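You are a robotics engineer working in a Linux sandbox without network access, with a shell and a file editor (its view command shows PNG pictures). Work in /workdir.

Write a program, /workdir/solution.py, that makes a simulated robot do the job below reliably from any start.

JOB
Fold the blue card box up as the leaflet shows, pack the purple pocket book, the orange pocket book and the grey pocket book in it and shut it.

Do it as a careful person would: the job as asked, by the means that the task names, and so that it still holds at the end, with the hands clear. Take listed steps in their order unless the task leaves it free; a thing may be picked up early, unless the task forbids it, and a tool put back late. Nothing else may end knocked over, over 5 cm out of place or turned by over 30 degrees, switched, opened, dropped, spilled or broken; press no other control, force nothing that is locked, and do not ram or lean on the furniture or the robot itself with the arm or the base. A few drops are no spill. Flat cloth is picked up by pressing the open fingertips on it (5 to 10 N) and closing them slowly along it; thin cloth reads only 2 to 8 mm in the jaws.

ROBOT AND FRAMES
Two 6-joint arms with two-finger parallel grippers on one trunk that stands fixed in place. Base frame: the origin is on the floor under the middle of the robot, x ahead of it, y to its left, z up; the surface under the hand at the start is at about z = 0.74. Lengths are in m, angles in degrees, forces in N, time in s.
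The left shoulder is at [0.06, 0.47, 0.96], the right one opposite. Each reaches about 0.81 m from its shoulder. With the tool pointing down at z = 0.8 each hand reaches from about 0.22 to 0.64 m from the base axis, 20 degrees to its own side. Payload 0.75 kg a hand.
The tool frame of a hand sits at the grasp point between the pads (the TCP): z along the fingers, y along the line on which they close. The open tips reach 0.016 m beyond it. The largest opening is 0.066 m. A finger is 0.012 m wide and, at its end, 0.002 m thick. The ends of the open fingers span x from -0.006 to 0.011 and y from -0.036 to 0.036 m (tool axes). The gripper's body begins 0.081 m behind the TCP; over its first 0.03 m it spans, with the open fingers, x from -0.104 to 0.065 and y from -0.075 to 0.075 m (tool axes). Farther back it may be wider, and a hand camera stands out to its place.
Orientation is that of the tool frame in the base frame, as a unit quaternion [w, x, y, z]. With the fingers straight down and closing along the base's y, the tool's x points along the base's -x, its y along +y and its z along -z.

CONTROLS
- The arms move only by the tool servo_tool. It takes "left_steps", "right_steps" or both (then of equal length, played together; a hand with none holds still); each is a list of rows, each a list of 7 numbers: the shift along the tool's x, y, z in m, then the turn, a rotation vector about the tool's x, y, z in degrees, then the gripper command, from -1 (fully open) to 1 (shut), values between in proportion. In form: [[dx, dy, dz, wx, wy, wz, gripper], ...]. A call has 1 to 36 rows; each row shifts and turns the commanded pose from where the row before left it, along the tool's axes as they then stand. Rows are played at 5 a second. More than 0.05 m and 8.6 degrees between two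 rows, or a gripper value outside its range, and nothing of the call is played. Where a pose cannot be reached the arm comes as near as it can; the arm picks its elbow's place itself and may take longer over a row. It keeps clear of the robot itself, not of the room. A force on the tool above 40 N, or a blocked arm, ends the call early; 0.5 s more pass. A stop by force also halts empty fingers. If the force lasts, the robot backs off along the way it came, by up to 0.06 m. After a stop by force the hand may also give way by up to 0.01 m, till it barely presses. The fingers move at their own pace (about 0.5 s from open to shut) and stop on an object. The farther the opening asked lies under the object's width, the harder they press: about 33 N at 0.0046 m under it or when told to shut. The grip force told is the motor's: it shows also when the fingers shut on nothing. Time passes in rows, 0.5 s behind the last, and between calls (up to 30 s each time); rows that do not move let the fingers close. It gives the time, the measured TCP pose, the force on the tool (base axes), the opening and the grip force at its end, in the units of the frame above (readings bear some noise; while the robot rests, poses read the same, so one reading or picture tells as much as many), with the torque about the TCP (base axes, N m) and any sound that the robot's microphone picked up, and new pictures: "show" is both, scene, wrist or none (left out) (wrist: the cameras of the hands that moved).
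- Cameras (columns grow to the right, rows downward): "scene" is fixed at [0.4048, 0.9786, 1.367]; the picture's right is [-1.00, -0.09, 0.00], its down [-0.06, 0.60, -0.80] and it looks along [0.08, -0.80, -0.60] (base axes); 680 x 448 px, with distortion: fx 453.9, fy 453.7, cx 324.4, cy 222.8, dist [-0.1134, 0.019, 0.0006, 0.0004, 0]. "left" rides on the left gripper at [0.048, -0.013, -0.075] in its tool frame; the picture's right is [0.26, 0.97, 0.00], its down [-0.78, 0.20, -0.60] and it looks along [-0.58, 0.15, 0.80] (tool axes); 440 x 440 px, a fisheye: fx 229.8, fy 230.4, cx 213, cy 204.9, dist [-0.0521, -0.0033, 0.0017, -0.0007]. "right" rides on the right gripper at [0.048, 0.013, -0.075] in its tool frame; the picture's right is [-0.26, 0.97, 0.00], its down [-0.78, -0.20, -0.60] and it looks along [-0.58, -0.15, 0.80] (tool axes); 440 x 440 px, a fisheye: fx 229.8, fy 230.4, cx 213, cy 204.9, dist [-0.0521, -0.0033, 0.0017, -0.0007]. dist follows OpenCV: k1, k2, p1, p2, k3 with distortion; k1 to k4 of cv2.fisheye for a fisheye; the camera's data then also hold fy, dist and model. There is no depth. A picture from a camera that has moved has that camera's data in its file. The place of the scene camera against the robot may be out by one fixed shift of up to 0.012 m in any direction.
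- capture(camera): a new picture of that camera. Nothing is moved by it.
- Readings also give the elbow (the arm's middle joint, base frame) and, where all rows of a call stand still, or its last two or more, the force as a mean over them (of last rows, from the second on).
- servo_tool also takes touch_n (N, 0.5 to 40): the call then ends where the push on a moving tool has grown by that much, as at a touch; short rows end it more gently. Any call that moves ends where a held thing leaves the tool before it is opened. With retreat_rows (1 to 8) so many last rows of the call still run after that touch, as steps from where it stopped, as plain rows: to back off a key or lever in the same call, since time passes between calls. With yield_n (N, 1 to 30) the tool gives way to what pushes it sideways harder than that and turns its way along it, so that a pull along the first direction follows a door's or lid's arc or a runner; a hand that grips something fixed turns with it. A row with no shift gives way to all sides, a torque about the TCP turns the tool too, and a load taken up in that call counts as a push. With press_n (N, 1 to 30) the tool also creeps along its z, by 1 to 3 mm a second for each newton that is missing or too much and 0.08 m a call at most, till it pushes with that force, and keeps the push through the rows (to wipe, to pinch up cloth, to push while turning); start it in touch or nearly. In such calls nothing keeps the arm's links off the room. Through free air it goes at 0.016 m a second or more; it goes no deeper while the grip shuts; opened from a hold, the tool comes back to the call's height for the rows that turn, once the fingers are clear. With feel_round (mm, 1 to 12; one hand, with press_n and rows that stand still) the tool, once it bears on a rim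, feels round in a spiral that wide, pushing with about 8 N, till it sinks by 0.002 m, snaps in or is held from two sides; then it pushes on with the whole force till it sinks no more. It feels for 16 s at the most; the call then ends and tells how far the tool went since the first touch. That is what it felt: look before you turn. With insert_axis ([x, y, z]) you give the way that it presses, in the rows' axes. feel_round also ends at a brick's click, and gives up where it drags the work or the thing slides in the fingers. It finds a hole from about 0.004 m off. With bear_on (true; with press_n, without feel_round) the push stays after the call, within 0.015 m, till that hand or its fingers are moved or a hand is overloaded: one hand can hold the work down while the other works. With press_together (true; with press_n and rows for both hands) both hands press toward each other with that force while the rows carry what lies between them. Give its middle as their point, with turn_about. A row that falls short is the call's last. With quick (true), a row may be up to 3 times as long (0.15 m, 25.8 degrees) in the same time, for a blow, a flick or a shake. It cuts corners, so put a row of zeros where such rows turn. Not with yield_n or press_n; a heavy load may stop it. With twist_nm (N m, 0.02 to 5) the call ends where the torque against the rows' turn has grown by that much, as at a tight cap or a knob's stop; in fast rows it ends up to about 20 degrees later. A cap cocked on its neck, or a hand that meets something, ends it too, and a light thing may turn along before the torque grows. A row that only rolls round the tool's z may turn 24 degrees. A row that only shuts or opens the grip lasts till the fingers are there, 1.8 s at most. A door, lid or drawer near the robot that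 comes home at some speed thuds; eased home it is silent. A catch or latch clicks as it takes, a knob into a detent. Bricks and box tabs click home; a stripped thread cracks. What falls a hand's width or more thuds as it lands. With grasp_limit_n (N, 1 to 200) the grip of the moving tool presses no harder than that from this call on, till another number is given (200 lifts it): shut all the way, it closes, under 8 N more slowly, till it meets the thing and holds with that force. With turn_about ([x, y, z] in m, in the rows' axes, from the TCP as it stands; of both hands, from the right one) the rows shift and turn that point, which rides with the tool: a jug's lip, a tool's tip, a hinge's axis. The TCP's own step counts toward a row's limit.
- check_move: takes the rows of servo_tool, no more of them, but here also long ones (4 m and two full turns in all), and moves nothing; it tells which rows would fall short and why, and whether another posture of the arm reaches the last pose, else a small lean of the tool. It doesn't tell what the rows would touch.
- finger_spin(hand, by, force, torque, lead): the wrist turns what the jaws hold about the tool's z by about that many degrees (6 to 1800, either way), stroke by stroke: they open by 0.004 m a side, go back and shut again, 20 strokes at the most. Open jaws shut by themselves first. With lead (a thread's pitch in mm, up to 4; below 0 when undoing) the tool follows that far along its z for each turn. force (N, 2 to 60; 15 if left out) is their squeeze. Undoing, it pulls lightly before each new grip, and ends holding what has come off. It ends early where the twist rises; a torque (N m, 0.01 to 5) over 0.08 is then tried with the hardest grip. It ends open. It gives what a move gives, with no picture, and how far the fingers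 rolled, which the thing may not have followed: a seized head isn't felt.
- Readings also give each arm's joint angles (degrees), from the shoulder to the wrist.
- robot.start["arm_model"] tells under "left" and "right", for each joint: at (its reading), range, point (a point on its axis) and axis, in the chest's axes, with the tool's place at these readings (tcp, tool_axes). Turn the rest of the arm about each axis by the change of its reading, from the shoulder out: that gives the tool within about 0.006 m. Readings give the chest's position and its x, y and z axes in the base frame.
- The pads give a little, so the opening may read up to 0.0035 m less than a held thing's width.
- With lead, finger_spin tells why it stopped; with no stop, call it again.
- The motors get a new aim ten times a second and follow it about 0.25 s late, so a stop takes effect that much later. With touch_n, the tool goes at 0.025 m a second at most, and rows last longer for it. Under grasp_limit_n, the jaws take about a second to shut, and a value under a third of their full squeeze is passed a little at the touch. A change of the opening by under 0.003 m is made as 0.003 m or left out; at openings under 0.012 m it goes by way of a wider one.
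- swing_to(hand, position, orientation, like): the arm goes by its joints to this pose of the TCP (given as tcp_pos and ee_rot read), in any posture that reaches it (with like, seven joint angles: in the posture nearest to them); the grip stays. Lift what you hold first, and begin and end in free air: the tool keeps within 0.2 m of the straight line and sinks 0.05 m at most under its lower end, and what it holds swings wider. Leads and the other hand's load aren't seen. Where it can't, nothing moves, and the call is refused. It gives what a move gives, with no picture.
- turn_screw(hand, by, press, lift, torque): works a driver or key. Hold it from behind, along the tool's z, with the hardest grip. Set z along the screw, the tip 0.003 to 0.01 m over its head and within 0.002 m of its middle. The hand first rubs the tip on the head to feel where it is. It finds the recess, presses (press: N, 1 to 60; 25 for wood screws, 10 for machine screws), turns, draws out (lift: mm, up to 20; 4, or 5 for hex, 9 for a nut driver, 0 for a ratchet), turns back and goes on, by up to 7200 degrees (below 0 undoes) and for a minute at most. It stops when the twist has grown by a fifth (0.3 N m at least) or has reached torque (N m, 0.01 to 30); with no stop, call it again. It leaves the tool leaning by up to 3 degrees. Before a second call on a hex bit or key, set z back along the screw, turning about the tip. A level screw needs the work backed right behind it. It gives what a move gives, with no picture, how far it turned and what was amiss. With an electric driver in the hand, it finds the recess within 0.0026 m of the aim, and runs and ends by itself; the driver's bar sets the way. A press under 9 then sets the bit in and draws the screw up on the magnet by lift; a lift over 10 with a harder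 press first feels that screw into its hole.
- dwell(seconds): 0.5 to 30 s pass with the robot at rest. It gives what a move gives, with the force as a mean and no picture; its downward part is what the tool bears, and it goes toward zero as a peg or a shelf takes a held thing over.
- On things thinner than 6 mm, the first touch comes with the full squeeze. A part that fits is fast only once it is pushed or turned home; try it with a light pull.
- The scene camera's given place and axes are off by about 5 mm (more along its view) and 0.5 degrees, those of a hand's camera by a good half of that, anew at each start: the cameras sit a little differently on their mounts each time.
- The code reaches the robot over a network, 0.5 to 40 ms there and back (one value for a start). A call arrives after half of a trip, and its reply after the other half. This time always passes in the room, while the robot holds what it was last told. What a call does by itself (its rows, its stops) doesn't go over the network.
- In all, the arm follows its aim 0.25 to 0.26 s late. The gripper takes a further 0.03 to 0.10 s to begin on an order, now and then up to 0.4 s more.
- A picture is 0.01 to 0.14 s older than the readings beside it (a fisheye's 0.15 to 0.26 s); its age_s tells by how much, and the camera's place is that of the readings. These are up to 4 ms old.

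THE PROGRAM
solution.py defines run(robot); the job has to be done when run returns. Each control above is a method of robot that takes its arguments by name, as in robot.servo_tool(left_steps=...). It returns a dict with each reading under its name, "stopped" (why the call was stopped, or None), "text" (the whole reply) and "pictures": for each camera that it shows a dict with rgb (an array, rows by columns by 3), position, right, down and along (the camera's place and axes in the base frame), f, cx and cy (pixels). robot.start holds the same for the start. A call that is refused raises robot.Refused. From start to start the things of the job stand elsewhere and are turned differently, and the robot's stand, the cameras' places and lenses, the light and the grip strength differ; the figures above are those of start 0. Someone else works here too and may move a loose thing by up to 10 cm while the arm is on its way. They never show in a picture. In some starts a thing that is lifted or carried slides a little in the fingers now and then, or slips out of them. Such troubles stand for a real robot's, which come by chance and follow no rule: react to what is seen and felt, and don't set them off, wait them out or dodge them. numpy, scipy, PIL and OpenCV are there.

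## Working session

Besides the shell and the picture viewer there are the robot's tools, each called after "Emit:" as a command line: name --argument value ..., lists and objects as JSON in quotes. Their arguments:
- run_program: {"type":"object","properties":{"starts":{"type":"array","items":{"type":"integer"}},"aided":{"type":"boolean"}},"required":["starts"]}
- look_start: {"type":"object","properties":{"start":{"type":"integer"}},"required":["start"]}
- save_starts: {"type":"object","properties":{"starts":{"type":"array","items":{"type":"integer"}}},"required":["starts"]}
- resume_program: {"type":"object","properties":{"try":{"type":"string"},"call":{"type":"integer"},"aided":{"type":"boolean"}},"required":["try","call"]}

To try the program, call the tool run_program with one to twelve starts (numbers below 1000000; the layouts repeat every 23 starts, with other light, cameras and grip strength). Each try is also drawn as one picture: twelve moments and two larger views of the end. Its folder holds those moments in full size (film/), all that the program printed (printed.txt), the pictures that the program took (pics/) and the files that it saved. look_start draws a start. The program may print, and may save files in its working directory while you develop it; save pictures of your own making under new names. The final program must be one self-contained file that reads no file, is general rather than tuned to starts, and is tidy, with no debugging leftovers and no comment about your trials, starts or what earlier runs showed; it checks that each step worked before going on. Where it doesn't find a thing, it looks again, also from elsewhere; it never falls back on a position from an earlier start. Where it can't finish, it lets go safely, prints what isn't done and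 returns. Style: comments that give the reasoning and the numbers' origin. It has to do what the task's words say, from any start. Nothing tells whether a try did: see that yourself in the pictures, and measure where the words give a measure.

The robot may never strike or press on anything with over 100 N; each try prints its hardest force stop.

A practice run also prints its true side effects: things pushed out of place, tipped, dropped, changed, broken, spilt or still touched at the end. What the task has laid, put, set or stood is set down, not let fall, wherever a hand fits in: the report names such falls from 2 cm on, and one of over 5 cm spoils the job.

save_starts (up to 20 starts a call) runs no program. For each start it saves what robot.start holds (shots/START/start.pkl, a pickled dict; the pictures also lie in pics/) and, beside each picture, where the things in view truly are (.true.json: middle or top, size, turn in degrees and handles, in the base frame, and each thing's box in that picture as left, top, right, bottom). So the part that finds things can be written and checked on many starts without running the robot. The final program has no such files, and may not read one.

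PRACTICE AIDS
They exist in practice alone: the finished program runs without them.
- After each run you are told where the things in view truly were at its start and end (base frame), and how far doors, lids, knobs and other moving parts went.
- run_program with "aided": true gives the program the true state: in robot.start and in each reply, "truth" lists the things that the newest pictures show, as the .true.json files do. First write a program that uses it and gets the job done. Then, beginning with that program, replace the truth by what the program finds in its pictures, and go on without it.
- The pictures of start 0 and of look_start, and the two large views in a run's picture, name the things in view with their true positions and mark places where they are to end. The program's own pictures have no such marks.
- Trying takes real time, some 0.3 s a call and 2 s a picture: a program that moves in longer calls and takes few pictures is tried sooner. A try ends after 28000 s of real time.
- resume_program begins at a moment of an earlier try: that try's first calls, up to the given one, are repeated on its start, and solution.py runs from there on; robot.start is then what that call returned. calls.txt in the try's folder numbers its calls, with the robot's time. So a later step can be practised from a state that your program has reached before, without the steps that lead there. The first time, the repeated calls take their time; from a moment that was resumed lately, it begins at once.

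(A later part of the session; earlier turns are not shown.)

```bash
cd /workdir && ls && wc -l src/* dev/* && cat dev/job0.py && cat dev/e15.py && cat dev/harness.py && cat mk.py o.py L.py
```

```text
L.py
cam.py
dev
fin0.py
fin1.py
fit0.py
fit1.py
fit2.py
fit3.py
fit4.py
fit5.py
idfit.py
idfit2.py
idfit3.py
kfit.py
mk.py
o.py
o.sh
pics
runs
sheet.py
shots
solution.py
src
start0
v
  122 src/10_base.py
  236 src/20_arm.py
   47 src/30_cam.py
   56 src/35_box.py
  140 src/40_blank.py
   44 src/50_survey.py
   30 dev/e1.py
   12 dev/e10.py
   14 dev/e11.py
   37 dev/e12.py
    6 dev/e13.py
   13 dev/e14.py
   12 dev/e15.py
   21 dev/e16.py
   17 dev/e2.py
   11 dev/e3.py
   13 dev/e4.py
   17 dev/e5.py
    8 dev/e6.py
   12 dev/e7.py
   21 dev/e8.py
   33 dev/e9.py
   62 dev/harness.py
  170 dev/job0.py
   77 dev/lib0.py
   12 dev/q0.pkl
   12 dev/q13.pkl
   18 dev/q2.pkl
    6 dev/rep.py
 1279 total
BODY = np.array([(x, y, z) for x in (-104, 65) for y in (-30, 30) for z in (-70, -111)] + [(x*(7+25*u), y*(36+39*u), 16-97*u) for x in (-1,1) for y in (-1,1) for u in (0,.25,.5,.75,1)] + [(x, y, -230) for x in (-40, 40) for y in (-40, 40)], float)
def ease(arm, poses):
    """How much room the arm has left at the tightest of these poses; below 0 it cannot do them."""
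    room, last = np.inf, None
    for T in poses:
        q = arm.joints(T, last)
        if q is None:
            return -100.0
        body = apply(T, BODY)
        slab = np.maximum(body[:, 0] - 175, body[:, 2] - 840).min()
        room, last = min(room, *(q - JOINT_MIN), *(JOINT_MAX - q), q[4] - 12, q[2] - 20, slab - 5), q
    return room

class Again(Exception): pass
def again(f):
    def g(self,*a,**k):
        for n in range(4):
            try: return f(self,*a,**k)
            except Again: self.see()
            except Stopped as e:
                say(e); self.arm.rise(40,WIDE); self.arm.rise(100); self.see()
    return g
class Job:
    handle=0
    def __init__(self, link, arm, box):
        self.link, self.arm, self.box = link, arm, box
    def see(self, *names):
        self.link.call('capture',camera='scene'); true_box(self.link,self.box)
    def rep(self,C,tag,**k): rep(self.arm,C,tag,**k)
    def choose(self, options, poses):
        arm=self.arm
        def merit(option):
            way=poses(option); room=ease(arm,way)
            return room if room<8 else min(room,25)+10-np.abs(arm.joints(way[0])-arm.aim).max()/36
        best=max(options,key=merit)
        if merit(best)<0:
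            g=np.arange(-150,151,15); ways=[poses(o) for o in options]
            for sh in sorted((vec(x,y,0) for x in g for y in g),key=np.linalg.norm):
                if any(ease(arm,(pose(p=sh)@T for T in way))>9 for way in ways):
                    self.drag(pose(p=sh)@self.box.place,10); raise Again()
            raise Failed('out of reach')
        return best
    def over(self,T,opening,height=100):
        arm=self.arm
        if apart(arm.here(),T)[1]>25 or np.linalg.norm((arm.here()-T)[:2,3])>25:
            arm.rise(height); arm.travel(pose(p=Z*(TABLE+height-apply(T,TIP)[2]))@T,opening)
    @again
    def stroke(self,name,goal,far=46,edge=None,kink=False):
        arm,box=self.arm,self.box; C=box.crease(name,Y*186*('wing' in name))
        ex,_,h=apply(inverse(C),edge() if edge else apply(box.frame(name),PANELS[name][1]*(PANELS[name][2]+depth(name))+Z*1.5))
        Lf=np.hypot(ex,h); th=atan2(h,ex)
        d=max(min(far,5),min(far,WIDE-(3.5 if name=='wall top' else 5)-max(0,ex)-1.5*sin(th))); top=45 if th<42 else 35
        reached=lambda phi: phi+np.degrees(np.arcsin(min(1,(h+d*sin(phi))/Lf)))
        while reached(top)>goal and top>10: top-=1
        O=lambda phi: d*cos(phi)+Lf*cos(reached(phi)-phi)-2.5*sin(phi)
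        most=top+88+np.degrees(np.arcsin(min(1,(d*cos(top)-2.5*sin(top)-1.3)/Lf))); g=min(goal,most)
        end=max(12.5,(d*sin(g)+1.5+2.3*cos(g))/sin(g-top) if g>top+90 else d*cos(top)+Lf*cos(g-top)-2.5*sin(top))
        grip=max(O(top)-12,end,30,d*cos(top)+12)
        def P(phi,o,up=0,drift=0,f=None):
            f=f or flip
            return C@tool_at((-d-1.8-drift,0,1.3+up),rot_y(-phi)@axes(-Z,f*X),TIP+(0,-f*(o/2+1.8),0))
        flip=self.choose((1,-1),lambda f:[P(0,WIDE,100,0,f)]+[P(a,WIDE,0,0,f) for a in np.linspace(0,top,5)]+[P(top,20,0,0,f)])
        p0=-1.2 if h<6 else 0; F=vec(0,0,-21)
        self.over(P(p0,WIDE),WIDE)
        if apply(arm.here(),TIP)[2]>TABLE+70: arm.follow([(P(p0,WIDE,65),WIDE)])
        arm.move(P(p0,WIDE,4),WIDE,speed=15,within=1.0)
        arm.follow([(P(p0,WIDE),None)],speed=1.5)
        arm.follow([(P(p0,WIDE),None)],push=F)
        F=F-C[:3,0]*4; dr=0.07*top; o0=max(O(0),grip)
        arm.follow([(P(p0,o0),grip)],rest=6,push=F,grasp_limit_n=9 if h<10 else 6); o1=arm.gap()
        arm.follow([(P(phi,max(O(phi),grip),0,0.07*phi),None) for phi in np.linspace(0,top,31 if h<10 else 16 if th<42 else 8)],push=F)
        free=arm.gap()<grip+2; self.rep(C,'top %d d=%.1f o0=%.1f/%.1f O=%.1f'%(top,d,o1,O(0),O(top)))
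        if free and h>15 and grip>end+3:
            arm.follow([(P(top,o,0,dr),o) for o in np.arange(end,grip-3,4)[::-1]],push=F,rest=1,grasp_limit_n=15); self.rep(C,'closed g=%.0f end=%.1f'%(g,end))
        done=g==goal and h>15 and end>12.5 and arm.gap()<end+2
        if h>15 or not free: self.link.call('dwell',seconds=6 if g==goal and free else 3)
        arm.follow([(P(top,arm.gap()+4,0,dr),None)]+[(P(top,min(WIDE,o+6),0,dr),o) for o in np.arange(WIDE,max(12,arm.gap()+3),-6)[::-1]],push=(0,0,-12))
        arm.follow([(P(phi,WIDE,0,0.07*phi),WIDE) for phi in np.linspace(top,0,8)],push=(0,0,-6),turn_speed=7)
        arm.follow([(P(0,WIDE,6),WIDE),(P(0,WIDE,70),WIDE)],speed=20)
        say(angles(self.link))
        return done
    def flap(self,name,goal,**kw):
        for n in range(7):
            self.see()
            if self.box.angles[name]>0.664*(goal-14)-3 or self.stroke(name,goal,**kw): break
        self.see()
    @again
    def ear(self,name,goal,pitch):
        arm,box=self.arm,self.box; self.see()
        side,outward,crease,_=PANELS[name]; s=PANELS[side][1]; th=box.angles[name]; box.angles[side]=np.clip(box.angles[side],85,89)
        def G(a,up=0,p=0,f=None):
            f=f or flip; box.angles[name]=a
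            T=inverse(box.place)@box.frame(name)@tool_at(s*(137+up)+outward*(crease+34)+Z*CARD/2,axes(-s,f*Z))
            return box.place@about(s*106.5+outward*64,rot(np.cross(outward,Z)*p))@T
        flip=self.choose((1,-1),lambda f:[G(th,60,0,f)]+[G(a,0,0,f) for a in np.linspace(th,goal,7)])
        self.over(G(th,60),24,90)
        arm.move(G(th,22),24,within=1.5); arm.follow([(G(th),None)],speed=8)
        arm.follow([(G(th),0)],rest=2,grasp_limit_n=200); self.rep(box.place,'grip')
        arm.follow([(G(th+(goal-th)*u,0,pitch*u**.5),None) for u in np.linspace(0,1,26)[1:]]); self.rep(box.place,'turned')
        self.link.call('dwell',seconds=5)
        back=0.664*(goal-14) if goal>th else goal+13
        arm.follow([(G(goal+(back-goal)*u,0,pitch*(1-u)),None) for u in np.linspace(0,1,9)[1:]],turn_speed=8.4)
        arm.follow([(G(back),20)],rest=1); arm.follow([(G(back,50),None)]); say(angles(self.link))
    def drag(self,goal,force=15):
        arm,box=self.arm,self.box; self.see(); start=box.place
        def D(u,up=0,f=None): return blend(start,goal,u)@tool_at((0,self.handle,CARD-0.2+up),rot_z(spin if f is None else f)@DOWN)
        spin=self.choose((0,180),lambda f:[D(0,100,f),D(0,0,f),D(.5,0,f),D(1,0,f)])
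        self.over(D(0),WIDE); arm.move(D(0,4),WIDE); arm.follow([(D(0),None)],speed=2)
        arm.follow([(D(0),None),(D(1),None)],push=-Z*force+0.4*force*unit(goal[:3,3]-start[:3,3]),speed=8,turn_speed=3); self.rep(goal,'dragged')
        arm.follow([(D(1),None),(D(1,70),None)]); say('drag',goal[:2,3],yaw_of(goal),angles(self.link))
    def roll(self,lean=15):
        arm,box=self.arm,self.box; self.see(); a=box.angles; t1,w0,u0=a['front wall'],a['wall top'],a['wall top']+a['inner wall']
        def P(t,u,o,l=0,up=0,r=32,f=None):
            f=f or flip; a['front wall']=t; a['wall top']=min(90,u-u0+w0); a['inner wall']=u-a['wall top']
            p=apply(box.frame('inner wall'),(0,-118.9-r,0))+Z*up
            return tool_at(p,box.place[:3,:3]@rot_x(l)@axes(-Z,f*Y),TIP+(0,f*o/2,0))
        flip=self.choose((1,-1),lambda f:[P(t1,u0,50,lean,up=30,f=f),P(90,180,12,f=f)])
        self.over(P(t1,u0,43,lean),43,115); arm.move(P(t1,u0,43,lean,up=15),43,within=1.5); arm.follow([(P(t1,u0,43,lean),None)],speed=4); self.rep(box.place,'touch')
        for t,u,o,l in ((t1+6,92,43,lean),(70,95,43,lean),(78,93,43,lean),(85,88,43,lean),(90,88,43,lean*.7),(90,100,43,lean*.3),(90,115,39,0),(90,135,32,0),(90,150,25,0),(90,165,18,0)):
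            arm.follow([(P(t,max(u,u0+8),o,l),o)],speed=4,grasp_limit_n=200); self.rep(box.place,'push')
        arm.follow([(P(90,180,10),0)],rest=3); self.rep(box.place,'shut')
        self.link.call('dwell',seconds=3)
        arm.follow([(P(90,180,10),24)],rest=2); self.rep(box.place,'open'); arm.follow([(arm.here(),WIDE)]); arm.rise(100); say(angles(self.link))
    def true_book(self,name):
        self.link.call('capture',camera='scene'); t=tru(self.link)[name+' pocket book']; return pose(rot_z(t['yaw']),np.array(t['centre'])*1000-Z*8)
    def carry(self,arm,B,goals,depth=11):
        best=None
        for al,t in sorted(((al,t) for al in range(-35,36,5) for t in (-10,-5,0,5,10)),key=lambda v:abs(v[0])+4*abs(v[1])):
            for f in (1,-1):
                H=tool_at((0,0,17-depth),rot_y(t)@rot_x(al)@axes(-Z,f*X))
                for G in goals:
                    for G in (G,G@pose(rot_z(180))):
                        e=min(ease(arm,[P@H,pose(p=Z*70)@P@H]) for P in (B,G))
                        if e>3 and (best is None or e>best[0]): best=(e,H,G,al,t)
            if best: break
        e,H,G,al,t=best; say('carry',e,al,t); up=lambda h:pose(p=Z*h)
        arm.rise(110); arm.travel(up(70)@B@H,WIDE); arm.move(up(20)@B@H,WIDE,within=1.5); arm.follow([(B@H,None)],speed=8)
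        arm.follow([(B@H,0)],rest=5,grasp_limit_n=20); say('book gap',arm.gap())
        arm.follow([(up(70)@B@H,None)]); arm.travel(up(70)@G@H); arm.move(up(8)@G@H,within=1.5); arm.follow([(up(-1)@G@H,None)],speed=4)
        arm.follow([(G@H,59)],rest=2); arm.follow([(up(70)@G@H,None)])
    @again
    def lift(self):
        arm,box=self.arm,self.box; self.see(); a=box.angles; f0=a['lid flap']
        def G(lam,fl,up=0,f=None):
            f=f or flip; a['back wall']=min(lam,90); a['lid']=lam-a['back wall']; a['lid flap']=fl
            return box.frame('lid flap')@tool_at((0,255+up,1.5),axes(-Y,f*Z))
        path=[(l,np.interp(l,[0,5,20,85],[f0,f0+20,115,50])) for l in np.arange(0,86,5)]
        flip=self.choose((1,-1),lambda f:[G(0,f0,60,f)]+[G(l,fl,0,f) for l,fl in path[::2]])
        self.over(G(0,f0,60),24); arm.move(G(0,f0,22),24,within=1.5); arm.follow([(G(0,f0),None)],speed=8)
        arm.follow([(G(0,f0),0)],rest=2,grasp_limit_n=200); self.rep(box.place,'grip')
        for k in (1,4,7,12): arm.follow([(G(*p),None) for p in path[k:k+(3 if k<7 else 5 if k<12 else 9)]],speed=8); self.rep(box.place,'lift')
        self.link.call('dwell',seconds=3)
        arm.follow([(G(l,135-l),None) for l in range(80,44,-5)],speed=15); self.rep(box.place,'back')
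        arm.follow([(G(45,90),24)],rest=1); arm.follow([(G(45,90,40),None)]); say(angles(self.link))
    @again
    def shut(self):
        arm,box=self.arm,self.box; self.see(); a=box.angles; l0=a['back wall']+a['lid']*0.7
        def P(lam,o,lean=0,up=0,back=0,r=25,f=None):
            f=f or flip; a['back wall']=min(lam,90); a['lid']=lam-a['back wall']
            F=inverse(box.place)@box.frame('lid'); ridge=apply(F,(0,230,0))
            p=apply(F,(0,230-r,0)) if lam>90 else ridge-Z*r
            return box.place@tool_at(p+Z*up+Y*back,rot_x(lean)@axes(-Z,f*Y),TIP+(0,f*o/2,0))
        flip=self.choose((1,-1),lambda f:[P(l0,WIDE,0,50,12,f=f),P(90,WIDE,f=f),P(160,28,17,f=f),P(180,28,f=f)])
        self.over(P(l0,WIDE,0,0,12),WIDE,190); arm.move(P(l0,WIDE,0,0,12),WIDE); self.rep(box.place,'behind')
        for lo,hi in ((l0,70),(70,90),(90,105),(105,125),(125,140)):
            arm.follow([(P(l,WIDE),None) for l in np.linspace(lo,hi,6)],speed=8); self.rep(box.place,'push')
        for l,o,lean in ((148,45,10),(154,28,17),(160,28,17),(166,28,17),(172,40,-10),(178,40,-10)):
            arm.follow([(P(l,o,lean),o)],speed=5); self.rep(box.place,'tuck')
        arm.follow([(P(180,40,-10),None)],push=-12*Z); self.rep(box.place,'press'); self.link.call('dwell',seconds=5)
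        arm.rise(70); say(angles(self.link)); arm.rise(170); say(angles(self.link))
def main(robot):
    link,ex=restore(robot); L=link.arms['left']; J=Job(link,L,Box(ex['box'])); a=J.box.angles
    J.ridge()
    J.see(); J.carry(L,J.true_book('purple'),[J.box.place@pose(p=(0,8,3))])
    checkpoint('packed',link,box=J.box.place); J.handle=130
    J.flap('left lid wing',156); J.flap('right lid wing',156)
    checkpoint('wings',link,box=J.box.place)
    J.flap('lid flap',163)
    checkpoint('flap',link,box=J.box.place)
    J.lift()
    checkpoint('lifted',link,box=J.box.place); J.see()
    if a['back wall']>25: J.shut()
# ---- dev harness
import pickle, traceback, base64, zlib, time
np.set_printoptions(precision=2,suppress=True,linewidth=170)
LOG=[];OUT=[];STATES={}
def say(*a): OUT.append('#%d '%Link.n+' '.join(str(x) for x in a))
Link.n=0
_call=Link.call
def _logged(self,control,**kw):
    r=_call(self,control,**kw); Link.n+=1
    for l in r['text'].split('\n'):
        if re.search('sound|click|thud|heard|microph',l): say('SOUND',l[:120])
    LOG.append(dict(n=Link.n,control=control,kw=kw,r=r,arms={k:dict(off=a.offsets,mount=a.mount,cmd=a.command,all=pickle.loads(pickle.dumps({k:v for k,v in a.__dict__.items() if k!='link'}))) for k,a in getattr(self,'arms',{}).items()}))
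    return r
Link.call=_logged
_ai=Arm.__init__
def _arm_init(self,link,name):
    _ai(self,link,name); link.__dict__.setdefault('arms',{})[name]=self
Arm.__init__=_arm_init
def tru(link):
    return {t['name'].replace('blue card box','').strip() or 'box':t for t in link.reply.get('truth',[])}
SHORT={'left side':'LS','right side':'RS','left front ear':'LFE','right front ear':'RFE','left back ear':'LBE','right back ear':'RBE','front wall':'FW','wall top':'WT','inner wall':'IW','back wall':'BW','lid':'LID','lid flap':'FL','left lid wing':'LW','right lid wing':'RW'}
def angles(link):
    T=tru(link); s=' '.join('%s=%g'%(v,T[k]['now']) for k,v in SHORT.items() if k in T and abs(T[k]['now'])>0.4)
    b=T.get('box')
    return s+(' | box %s %g tilt %s'%(b['centre'],b['yaw'],b.get('tilt')) if b else ' | no box')
def checkpoint(name,link,**extra):
    STATES[name]=dict(n=Link.n,arms={k:{a:b for a,b in v.__dict__.items() if a!='link'} for k,v in link.arms.items()},extra=extra)
    STATES[name]=pickle.loads(pickle.dumps(STATES[name])); say('checkpoint',name)
def restore(robot):
    S=pickle.loads(zlib.decompress(base64.b64decode(RESUME))); link=Link(robot); Link.n=S['n']; link.arms={}
    for k,d in S['arms'].items():
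        a=Arm.__new__(Arm); a.push=np.zeros(3); a.__dict__.update(d); a.link=link; link.arms[k]=a; a.__dict__.setdefault('aim',a.reading())
    return link,S['extra']
def run(robot):
    try: main(robot)
    except Exception: say(traceback.format_exc()); print('EXC')
    pickle.dump(LOG,open('log.pkl','wb')); pickle.dump(STATES,open('states.pkl','wb')); open('out.txt','w').write('\n'.join(OUT)+'\n')
def rep(arm,box,tag,show='none'):
    g=float(np.clip(1-2*arm.opening/WIDE,-1,1))
    if show!='none': arm.link.call('servo_tool',show=show,**{arm.name+'_steps':[[0.]*6+[g]]})
    r=arm.link.reply; T=inverse(box)@arm.pose(); o=r[arm.name+'_opening']*1000
    f=lambda v:np.round(v,1)
    say(tag,'tips',f(apply(T,TIP+(0,-o/2,0))),f(apply(T,TIP+(0,o/2,0))),'open %.1f'%o,r[arm.name+'_grasp_force'],'F',np.round(box[:3,:3].T@r.get(arm.name+'_mean force') if 'mean force' in r['text'] else box[:3,:3].T@r[arm.name+'_contact_force']),angles(arm.link))
def tbox(link,box,ref):
    t=tru(link)['box']; return on_table(*(box[:2,3]+np.array(t['centre'][:2])*1000-ref),yaw_of(box))

FLAT={}
def true_box(link,box):
    """dev: the box state from the truth"""
    T=tru(link); P=[];Q=[]
    for k in PANELS:
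        if k in T: box.angles[k]=T[k]['now']
    box.place=np.eye(4)
    for k,t in T.items():
        if k in CENTRES: P.append(apply(box.frame(k if k!='box' else 'base'),CENTRES[k])[:2]); Q.append(np.array(t['centre'][:2])*1000)
    P=np.array(P);Q=np.array(Q);p=P-P.mean(0);q=Q-Q.mean(0)
    yaw=atan2((p[:,0]*q[:,1]-p[:,1]*q[:,0]).sum(),(p*q).sum())
    box.place=on_table(*(Q.mean(0)-rot_z(yaw)[:2,:2]@P.mean(0)),yaw)
    return box
CENTRES={'front wall': (0.3, -88.6, 1.5), 'wall top': (0.1, -115.8, 1.5), 'inner wall': (-0.2, -143.0, 1.5), 'back wall': (-0.0, 87.6, 1.5), 'lid': (0.1, 171.2, 1.5), 'lid flap': (-0.2, 249.3, 1.5), 'left side': (-130.4, -0.2, 1.5), 'left front ear': (-130.7, -90.1, 1.5), 'left back ear': (-130.4, 87.4, 1.5), 'left lid wing': (-119.7, 174.1, 1.5), 'box': (0.0, 0.0, 1.5)}
for _k,_v in list(CENTRES.items()):
    if _k.startswith('left'): CENTRES['right'+_k[4:]]=(-_v[0],_v[1],_v[2])
import sys,glob,pickle,base64,zlib
# mk.py experiment [run_dir checkpoint]
s=''.join(open(f).read() for f in sorted(glob.glob('src/*.py')))+open('dev/harness.py').read()+open('dev/job0.py').read()
if len(sys.argv)>2:
    S=pickle.load(open(f'runs/{sys.argv[2]}/states.pkl','rb'))[sys.argv[3]]
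    s+='RESUME=%r\n'%base64.b64encode(zlib.compress(pickle.dumps(S))); print('resume',sys.argv[2],'call',S['n'])
else: s+='RESUME=None\n'
open('solution.py','w').write(s+open(sys.argv[1]).read())
import sys,glob,re
# compact log: only angles that changed
d=sorted(glob.glob('/workdir/runs/*'))[-1] if len(sys.argv)<2 else glob.glob('/workdir/runs/'+sys.argv[1])[0]
last={}
for l in open(d+'/out.txt'):
    def f(m):
        k,v=m.group(1),float(m.group(2))
        if abs(last.get(k,0)-v)<1: return ''
        last[k]=v; return '%s=%.0f '%(k,v)
    l=re.sub(r'\b([A-Z]{2,3})=(-?[\d.]+) ',f,l.rstrip())
    l=re.sub(r'\s+',' ',l).replace('[ ','[').replace(' ]',']').replace('tilt 0','').replace('. ',' ').replace('.]',']')
    l=re.sub(r', 0\.74[12]','',l).replace('[0.','[.').replace(', 0.',' .').replace('| box ','|').replace('tips ','')
    print(l[:230])
import glob
exec(''.join(open(f).read() for f in sorted(glob.glob('/workdir/src/*.py')))+open('/workdir/dev/harness.py').read())
import json
def last(): return sorted(glob.glob('/workdir/runs/*'))[-1]
def truth0(i):
    T={}
    for c in ['scene','left','right']:
        for t in json.load(open(f'/workdir/shots/{i}/pics/000_{c}.true.json'))['things']: T[t['name'].replace('blue card box','').strip() or 'box']=t
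    return T
def start(i): return pickle.load(open(f'/workdir/shots/{i}/start.pkl','rb'))
```

```bash
cd /workdir && cat src/10_base.py src/20_arm.py src/30_cam.py src/35_box.py
```

```text
import re

import cv2
import numpy as np
from scipy.ndimage import map_coordinates
from scipy.spatial.transform import Rotation

# Lengths are in mm and angles in degrees throughout; only the robot's calls use metres.
TABLE = 740.0
X, Y, Z = np.eye(3)


class Failed(Exception):
    """A step that did not work and cannot be repaired."""


class Stopped(Failed):
    """A move that the robot cut short."""


def vec(*values):
    return np.array(values, float)


def unit(v):
    return np.asarray(v, float) / np.linalg.norm(v)


def sin(a):
    return np.sin(np.radians(a))


def cos(a):
    return np.cos(np.radians(a))


def atan2(y, x):
    return np.degrees(np.arctan2(y, x))


def wrap(a):
    return (a + 180.0) % 360.0 - 180.0


def rot_x(a):
    c, s = cos(a), sin(a)
    return np.array([[1, 0, 0], [0, c, -s], [0, s, c]])


def rot_y(a):
    c, s = cos(a), sin(a)
    return np.array([[c, 0, s], [0, 1, 0], [-s, 0, c]])


def rot_z(a):
    c, s = cos(a), sin(a)
    return np.array([[c, -s, 0], [s, c, 0], [0, 0, 1]])


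def rot(turn):
    return cv2.Rodrigues(np.radians(np.asarray(turn, float)))[0]


def turn_of(R):
    return np.degrees(Rotation.from_matrix(R).as_rotvec())


def pose(R=np.eye(3), p=(0, 0, 0)):
    T = np.eye(4)
    T[:3, :3], T[:3, 3] = R, p
    return T


def inverse(T):
    return pose(T[:3, :3].T, -T[:3, :3].T @ T[:3, 3])


def apply(T, points):
    return np.asarray(points, float) @ T[:3, :3].T + T[:3, 3]


def about(point, R):
    """The turn R about a point."""
    return pose(R, point - R @ point)


def on_table(x, y, yaw):
    return pose(rot_z(yaw), (x, y, TABLE))


def yaw_of(T):
    return atan2(T[1, 0], T[0, 0])


def blend(A, B, u):
    turn = turn_of(A[:3, :3].T @ B[:3, :3])
    return pose(A[:3, :3] @ rot(turn * u), A[:3, 3] + (B[:3, 3] - A[:3, 3]) * u)


def apart(A, B):
    """Distance and angle between two poses."""
    return np.linalg.norm(A[:3, 3] - B[:3, 3]), np.linalg.norm(turn_of(A[:3, :3].T @ B[:3, :3]))


def axes(z, y):
    """Orientation with the given z axis and, as nearly as may be, the given y axis."""
    z = unit(z)
    y = unit(np.asarray(y, float) - z * (z @ y))
    return np.column_stack([np.cross(y, z), y, z])


def gauss_newton(residuals, x, rounds=5, robust=3.0):
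    """Least squares on whitened residuals; those beyond `robust` sigma count less and less."""
    x = np.array(x, float)
    for n in range(rounds):
        e = residuals(x)
        J = np.column_stack([(residuals(x + d) - e) / 1e-3 for d in 1e-3 * np.eye(len(x))])
        w = 1 / (1 + (e / robust) ** 2) if n > 1 else np.ones(len(e))
        x -= np.linalg.solve(J.T @ (J * w[:, None]), J.T @ (w * e))
    return x


# ------------------------------------------------------------------------------------------ arms

# Link lengths and joint ranges as robot.start["arm_model"] gives them. The upper arm is cranked.
UPPER_ARM, CRANK, FOREARM, HAND = 305.85, 11.227, 300.0, 199.7
JOINT_MIN = vec(-175, -104, 2, -175, -105, -175)
JOINT_MAX = vec(175, 70, 178, 175, 126, 175)
WIDE = 66.0
# The middle of a fingertip's end in the tool frame, and the corner of it that the camera sees,
# which lies 1.8 mm outside the gripping face.
TIP = vec(2.3, 0, 16.5)
TIP_CORNER = vec(7.4, 1.8, 17.0)
# Friction makes each joint rest this far behind its command; at the shoulder it grows with the
# load. Shoulder and elbow also sag under the arm's weight (degrees, and degrees per N m).
PLAY = vec(0.12, 0.05, 0.38, 0.2, 0.26, 0.2)
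PLAY_PER_LOAD = vec(0, 0.09, 0, 0, 0, 0)
SAG_PER_LOAD = vec(0, 0.1, 0.1, 0.3, 0.3, 0)
GIVE = vec(0.5, 0.22, 0.25, 0.6, 0.6, 0)


class Arm:
    """One arm: its kinematics, the errors of its readings, and moves that allow for friction."""

    def __init__(self, link, name):
        self.link, self.name = link, name
        self.sign = 1 if name == "right" else -1
        self.shoulder = vec(60, -470 * self.sign, 960)
        self.offsets = np.zeros(6)      # true joint angles minus their readings
        self.bias = np.zeros((2, 6))    # lag not yet in the model, moving down and moving up
        self.heading = np.zeros(6)      # the way each joint last moved
        self.push = np.zeros(3)         # the force that the fingertips are to exert, in N
        self.opening = link.reply[name + "_opening"] * 1000
        self.aim = self.reading()       # the joint readings that the last row was to bring
        self.command = self.aim - self.lag(self.aim, self.heading)
        picture = link.robot.start["pictures"][name]
        self.given_mount = inverse(self.forward(self.reading())) @ Camera(picture).pose
        self.mount = self.given_mount

    def chain(self, q):
        """The tool's pose, the elbow, the wrist and the six joint axes."""
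        turret = rot_z(self.sign * q[0])
        elbow = self.shoulder + UPPER_ARM * (turret @ rot_y(q[1] + CRANK))[:, 2]
        forearm = turret @ rot_y(q[1] + q[2])
        wrist = elbow + FOREARM * forearm[:, 2]
        rolled = forearm @ rot_z(self.sign * q[3])
        R = rolled @ rot_y(q[4]) @ rot_z(self.sign * q[5])
        joint_axes = np.array([self.sign * Z, turret[:, 1], turret[:, 1],
                               self.sign * forearm[:, 2], rolled[:, 1], self.sign * R[:, 2]])
        return pose(R, wrist + HAND * R[:, 2]), elbow, wrist, joint_axes

    def forward(self, q):
        return self.chain(q)[0]

    def joints(self, T, near=None):
        """Joint angles for a tool pose, elbow up; None if it is too far away."""
        w = T[:3, 3] - HAND * T[:3, 2] - self.shoulder
        d = np.linalg.norm(w)
        if not 20 < d < UPPER_ARM + FOREARM - 0.1:
            return None
        yaw, slope = atan2(w[1], w[0]), atan2(np.hypot(w[0], w[1]), w[2])
        upper = slope - np.degrees(np.arccos((UPPER_ARM**2 + d * d - FOREARM**2) / (2 * UPPER_ARM * d)))
        fore = slope + np.degrees(np.arccos((FOREARM**2 + d * d - UPPER_ARM**2) / (2 * FOREARM * d)))
        M = (rot_z(yaw) @ rot_y(fore)).T @ T[:3, :3]
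        pitch = np.degrees(np.arccos(np.clip(M[2, 2], -1, 1)))
        roll, spin = self.sign * atan2(M[1, 2], M[0, 2]), self.sign * atan2(M[2, 1], -M[2, 0])
        first = [self.sign * yaw, upper - CRANK, fore - upper + CRANK]
        options = [vec(*first, roll, pitch, spin), vec(*first, roll + 180, -pitch, spin + 180)]
        if near is None:
            return options[0]
        return min((near + wrap(q - near) for q in options), key=lambda q: np.abs(q - near).sum())

    def reading(self):
        """The joint readings, sharpened with the TCP position, which is told more finely."""
        reply = self.link.reply
        q = np.delete(np.array(reply[self.name + "_joint angles"], float), 2)
        T, elbow, wrist, joint_axes = self.chain(q)
        pivots = np.array([self.shoulder, self.shoulder, elbow, wrist, wrist, wrist])
        J = np.radians(np.cross(joint_axes, T[:3, 3] - pivots)).T
        miss = np.array(reply[self.name + "_tcp_pos"]) * 1000 - T[:3, 3]
        return q + np.linalg.solve(J.T @ J + 4 * np.eye(6), J.T @ miss)

    def pose(self):
        """Where the tool truly is."""
        return self.forward(self.reading() + self.offsets)

    def gap(self):
        return self.link.reply[self.name + "_opening"] * 1000

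    def lag(self, q, heading):
        """Reading minus command for joints that came to rest moving the given way."""
        T, elbow, wrist, joint_axes = self.chain(q)
        pivots = np.array([self.shoulder, self.shoulder, elbow, wrist, wrist, wrist])
        contact = (joint_axes * np.cross(apply(T, TIP) - pivots, -self.push / 1000)).sum(1)
        load = np.zeros(6)
        # Upper arm, forearm and hand: rough masses in kg, their centres, the joints that bear them.
        for mass, centre, n in ((0.8, 0.3 * self.shoulder + 0.7 * elbow, 2),
                                (0.75, 0.45 * elbow + 0.55 * wrist, 3),
                                (0.9, wrist + T[:3, :3] @ vec(-20, 0, 80), 6)):
            load[:n] += (joint_axes * np.cross(centre - pivots, -0.00981 * mass * Z)).sum(1)[:n]
        bias = self.bias[0] * (1 - heading) / 2 + self.bias[1] * (1 + heading) / 2
        return SAG_PER_LOAD * load + GIVE * contact - heading * (PLAY + PLAY_PER_LOAD * np.abs(load + contact)) + bias

    def commands(self, stops, speed, turn_speed):
        """Joint and grip commands that take the true tool through (pose, opening) stops.

        Speeds are per row."""
        here, steps = self.forward(self.aim + self.offsets), []
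        for goal, opening in stops:
            self.opening = self.opening if opening is None else opening
            distance, angle = apart(here, goal)
            count = int(max(1, np.ceil(distance / speed - 0.01), np.ceil(angle / turn_speed - 0.01)))
            for n in range(1, count + 1):
                q = self.joints(blend(here, goal, n / count), self.aim + self.offsets)
                if q is None:
                    raise Failed("a pose is out of the %s arm's reach" % self.name)
                change = q - self.offsets - self.aim
                # A joint that has next to nothing to do stays put, held by its friction.
                moves = np.abs(change) > 0.05
                self.heading = np.where(moves, np.sign(change), self.heading)
                self.aim = self.aim + change * moves
                steps.append((self.aim - self.lag(self.aim, self.heading), self.grip()))
            here = goal
        return steps

    def grip(self):
        return float(np.clip(1 - 2 * self.opening / WIDE, -1, 1))

    def rows_to(self, command, grip):
        step = inverse(self.forward(self.command)) @ self.forward(command)
        self.command = command
        shift, turn = step[:3, 3] / 1000, turn_of(step[:3, :3])
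        parts = int(max(1, np.ceil(np.linalg.norm(shift) / 0.049), np.ceil(np.linalg.norm(turn) / 8.5)))
        return [[float(v) for v in (*np.round([*rot(turn * n / parts).T @ shift, *turn], 7) / parts, grip)]
                for n in range(parts)]

    def follow(self, stops, speed=30.0, turn_speed=6.0, rest=0, push=(0, 0, 0), **options):
        """Play a path through (pose, opening) stops while the fingertips push with a force."""
        self.push = np.asarray(push, float)
        steps = self.commands(stops, speed, turn_speed)
        steps += steps[-1:] * rest
        while steps:
            rows, done = [], []
            for count, step in enumerate(steps):
                if len(rows) > 33:
                    break
                rows += self.rows_to(*step)
                done += [count + 1] * (len(rows) - len(done))
            reply = self.link.call("servo_tool", **{self.name + "_steps": rows}, **options)
            stopped = reply["stopped"]
            if not stopped and "out of reach" in reply["text"]:
                self.aim = self.reading()
                self.command = self.aim - self.lag(self.aim, self.heading)
                raise Stopped("the %s arm fell short of a pose" % self.name)
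            if stopped:
                # The robot then takes the measured pose as its command. Card that slides off a
                # finger also ends a call, which does no harm: the path goes on from that row.
                self.command = self.reading()
                if "left the tool" not in stopped:
                    self.aim = self.command
                    raise Stopped("the %s arm was %s" % (self.name, stopped))
                row = re.search(r"row (\d+)", stopped)
                done = done[:int(row.group(1))] if row else done
            steps = steps[done[-1]:]

    def learn_lag(self):
        """After a move through free air, what is left of the error belongs to the lag."""
        q = self.reading()
        left = np.clip(q - self.command - self.lag(q, self.heading), -0.5, 0.5)
        for j, way in enumerate(self.heading):
            if way:
                self.bias[int(way > 0), j] += 0.6 * left[j]
                self.bias[int(way < 0), j] += 0.15 * left[j]
        self.aim = q

    def move(self, goal, opening=None, within=None, **options):
        """Go straight to a pose; with `within`, correct until the fingertips are that near."""
        # The last stretch is slow, or the joints overshoot and stick anywhere within their play.
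        here = self.forward(self.aim + self.offsets)
        distance, angle = apart(here, goal)
        share = 1 / max(distance / 3, angle / 0.7, 1)
        ease = [(blend(here, goal, 1 - n * share), opening) for n in (4, 1) if n * share < 1]
        self.follow(ease + [(goal, opening)], **options)
        self.learn_lag()
        for _ in range(4 if within else 0):
            if np.linalg.norm(apply(self.pose(), TIP) - apply(goal, TIP)) < within:
                break
            self.follow([(goal, None)])
            self.learn_lag()

    def here(self):
        """The pose that the last move was to bring."""
        return self.forward(self.aim + self.offsets)

    def rise(self, height, opening=None):
        """Go straight up until the fingertips are at least this far over the table."""
        here = self.here()
        self.follow([(pose(p=Z * max(0, TABLE + height - apply(here, TIP)[2])) @ here, opening)])

    def travel(self, goal, opening=None):
        """Swing to a pose joint by joint, the fingertips never below the lower end of the way."""
        here = self.here()
        start, end = self.aim + self.offsets, self.joints(goal)
        if end is None:
            raise Failed("a pose is out of the %s arm's reach" % self.name)
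        floor = min(apply(here, TIP)[2], apply(goal, TIP)[2])
        way = [self.forward(start + (end - start) * u) for u in np.linspace(0, 1, 101)]
        stops = [here]
        for T in way:
            T = pose(p=Z * max(0, floor - apply(T, TIP)[2])) @ T
            distance, angle = apart(stops[-1], T)
            if distance > 35 or angle > 5.5:
                stops.append(T)
        self.follow([(T, opening) for T in stops[1:] + [goal]], speed=48, turn_speed=8.4)

    def look(self):
        """A picture from the hand's camera, placed where the calibration puts it."""
        # The picture is up to 0.26 s old, so the arm first comes fully to rest.
        reply = self.link.call("servo_tool", show="wrist", **{self.name + "_steps": [[0.0] * 6 + [self.grip()]]})
        camera = Camera(reply["pictures"][self.name])
        camera.joints = self.reading()
        camera.opening = reply[self.name + "_opening"] * 1000
        camera.pose = self.pose() @ self.mount
        return camera


class Link:
    """The robot's calls, keeping the latest readings."""

    def __init__(self, robot):
        self.robot, self.reply = robot, robot.start

    def call(self, control, **arguments):
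        reply = getattr(self.robot, control)(**arguments)
        self.reply = {**self.reply, **reply}
        return reply


# --------------------------------------------------------------------------------------- cameras

class Camera:
    """A picture together with the camera that took it."""

    def __init__(self, picture):
        self.rgb = np.asarray(picture["rgb"], np.float32)
        u, _, v = np.linalg.svd(np.column_stack([picture[k] for k in ("right", "down", "along")]))
        self.pose = pose(u @ v, np.array(picture["position"]) * 1000)
        self.focal = vec(picture["f"], picture.get("fy", picture["f"]))
        self.centre = vec(picture["cx"], picture["cy"])
        self.dist = np.r_[picture.get("dist", []), np.zeros(5)]
        self.fisheye = picture.get("model") == "fisheye"

    def project(self, points, T=None):
        T = self.pose if T is None else T
        x, y, z = np.moveaxis((np.asarray(points, float) - T[:3, 3]) @ T[:3, :3], -1, 0)
        k = self.dist
        if self.fisheye:
            r = np.hypot(x, y) + 1e-9
            t = np.minimum(np.arctan2(r, z), 1.5)
            t2 = t * t
            s = t * (1 + t2 * (k[0] + t2 * (k[1] + t2 * (k[2] + t2 * k[3])))) / r
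            u, v = x * s, y * s
        else:
            x, y = x / np.maximum(z, 1.0), y / np.maximum(z, 1.0)
            r2 = np.minimum(x * x + y * y, 2.0)
            s = 1 + r2 * (k[0] + r2 * (k[1] + r2 * k[4]))
            u = x * s + 2 * k[2] * x * y + k[3] * (r2 + 2 * x * x)
            v = y * s + k[2] * (r2 + 2 * y * y) + 2 * k[3] * x * y
        return np.stack([u, v], -1) * self.focal + self.centre

    def sample(self, image, pixels):
        return map_coordinates(image, [pixels[..., 1], pixels[..., 0]], order=1)

    def plan_view(self, frame, low, high, step):
        """The picture laid on the xy plane of a frame; rows run along y, columns along x."""
        gx, gy = np.meshgrid(np.arange(low[0], high[0], step), np.arange(low[1], high[1], step))
        pixels = self.project(apply(frame, np.stack([gx, gy, 0 * gx], -1))).astype(np.float32)
        return cv2.remap(self.rgb, pixels[..., 0], pixels[..., 1], cv2.INTER_LINEAR)


def blueness(rgb):
    """About +0.3 on the card, -0.35 on the wood and 0 on grey and black, in any light."""
    return (rgb[..., 2] - rgb[..., 0]) / (rgb.sum(-1) + 20)


# ------------------------------------------------------------------------------- the box's model

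def mirrored(half):
    return half + [(-x, y) for x, y in half[::-1]]


# Each panel of the flat blank: the panel it hangs on, the way out from its crease, the crease's
# distance from the box's middle, and its outline. All were measured in hand camera pictures.
PANELS = {
    "base": (None, None, 0, mirrored([(106.5, -64), (106.5, 64)])),
    "front wall": ("base", -Y, 64, mirrored([(106.2, -112.1), (106.2, -64)])),
    "wall top": ("front wall", -Y, 112.1, mirrored([(104.2, -118.9), (106.2, -112.1)])),
    "inner wall": ("wall top", -Y, 118.9, mirrored([(101, -165.3), (104.2, -118.9)])),
    "back wall": ("base", Y, 64, mirrored([(106.2, 64), (106.2, 112.1)])),
    "lid": ("back wall", Y, 112.1, mirrored([(102.2, 112.1), (102.2, 230)])),
    "lid flap": ("lid", Y, 230, mirrored([(96.3, 230), (86.3, 269.1)])),
}
for hand, sign in (("left", -1), ("right", 1)):
    for part, parent, outward, crease, outline in (
            ("side", "base", sign * X, 106.5, [(106.5, -60.8), (154.8, -60.8), (154.8, 60.8), (106.5, 60.8)]),
            ("front ear", hand + " side", -Y, 60.8,
             [(109.8, -120.7), (143.5, -120.7), (153, -100), (153, -60.8), (109.8, -60.8)]),
            ("back ear", hand + " side", Y, 60.8, [(110, 60.8), (152.8, 60.8), (152.8, 95.3), (143.2, 116), (110, 116)]),
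            ("lid wing", "lid", sign * X, 102, [(102, 117.5), (115, 122.4), (126.7, 134.7), (137.2, 151.8),
                                                (142, 164.5), (142, 207.8), (102, 222.8)])):
        PANELS[hand + " " + part] = (parent, outward, crease, [(sign * x, y) for x, y in outline[::sign]])


class Box:
    """Where the box lies and how far each crease is folded."""

    def __init__(self, place):
        self.place = place
        self.angles = dict.fromkeys(PANELS, 0.0)

    def frame(self, name):
        """Takes a panel's points from the flat blank to where they now are."""
        parent, outward, crease, _ = PANELS[name]
        if parent is None:
            return self.place
        fold = rot(np.cross(outward, Z) * self.angles[name])
        return self.frame(parent) @ about(outward * crease + Z * CARD / 2, fold)

    def crease(self, name, beside=(0, 0, 0)):
        """A frame on a crease: x out along the unfolded panel, z out of the card's inner face."""
        parent, outward, crease, _ = PANELS[name]
        R = np.column_stack([outward, np.cross(Z, outward), Z])
        return self.frame(parent) @ pose(R, outward * crease + Z * CARD / 2 + beside)


def depth(name):
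    """From a panel's crease to its far edge."""
    _, outward, crease, outline = PANELS[name]
    return (np.array(outline) @ outward[:2]).max() - crease
```

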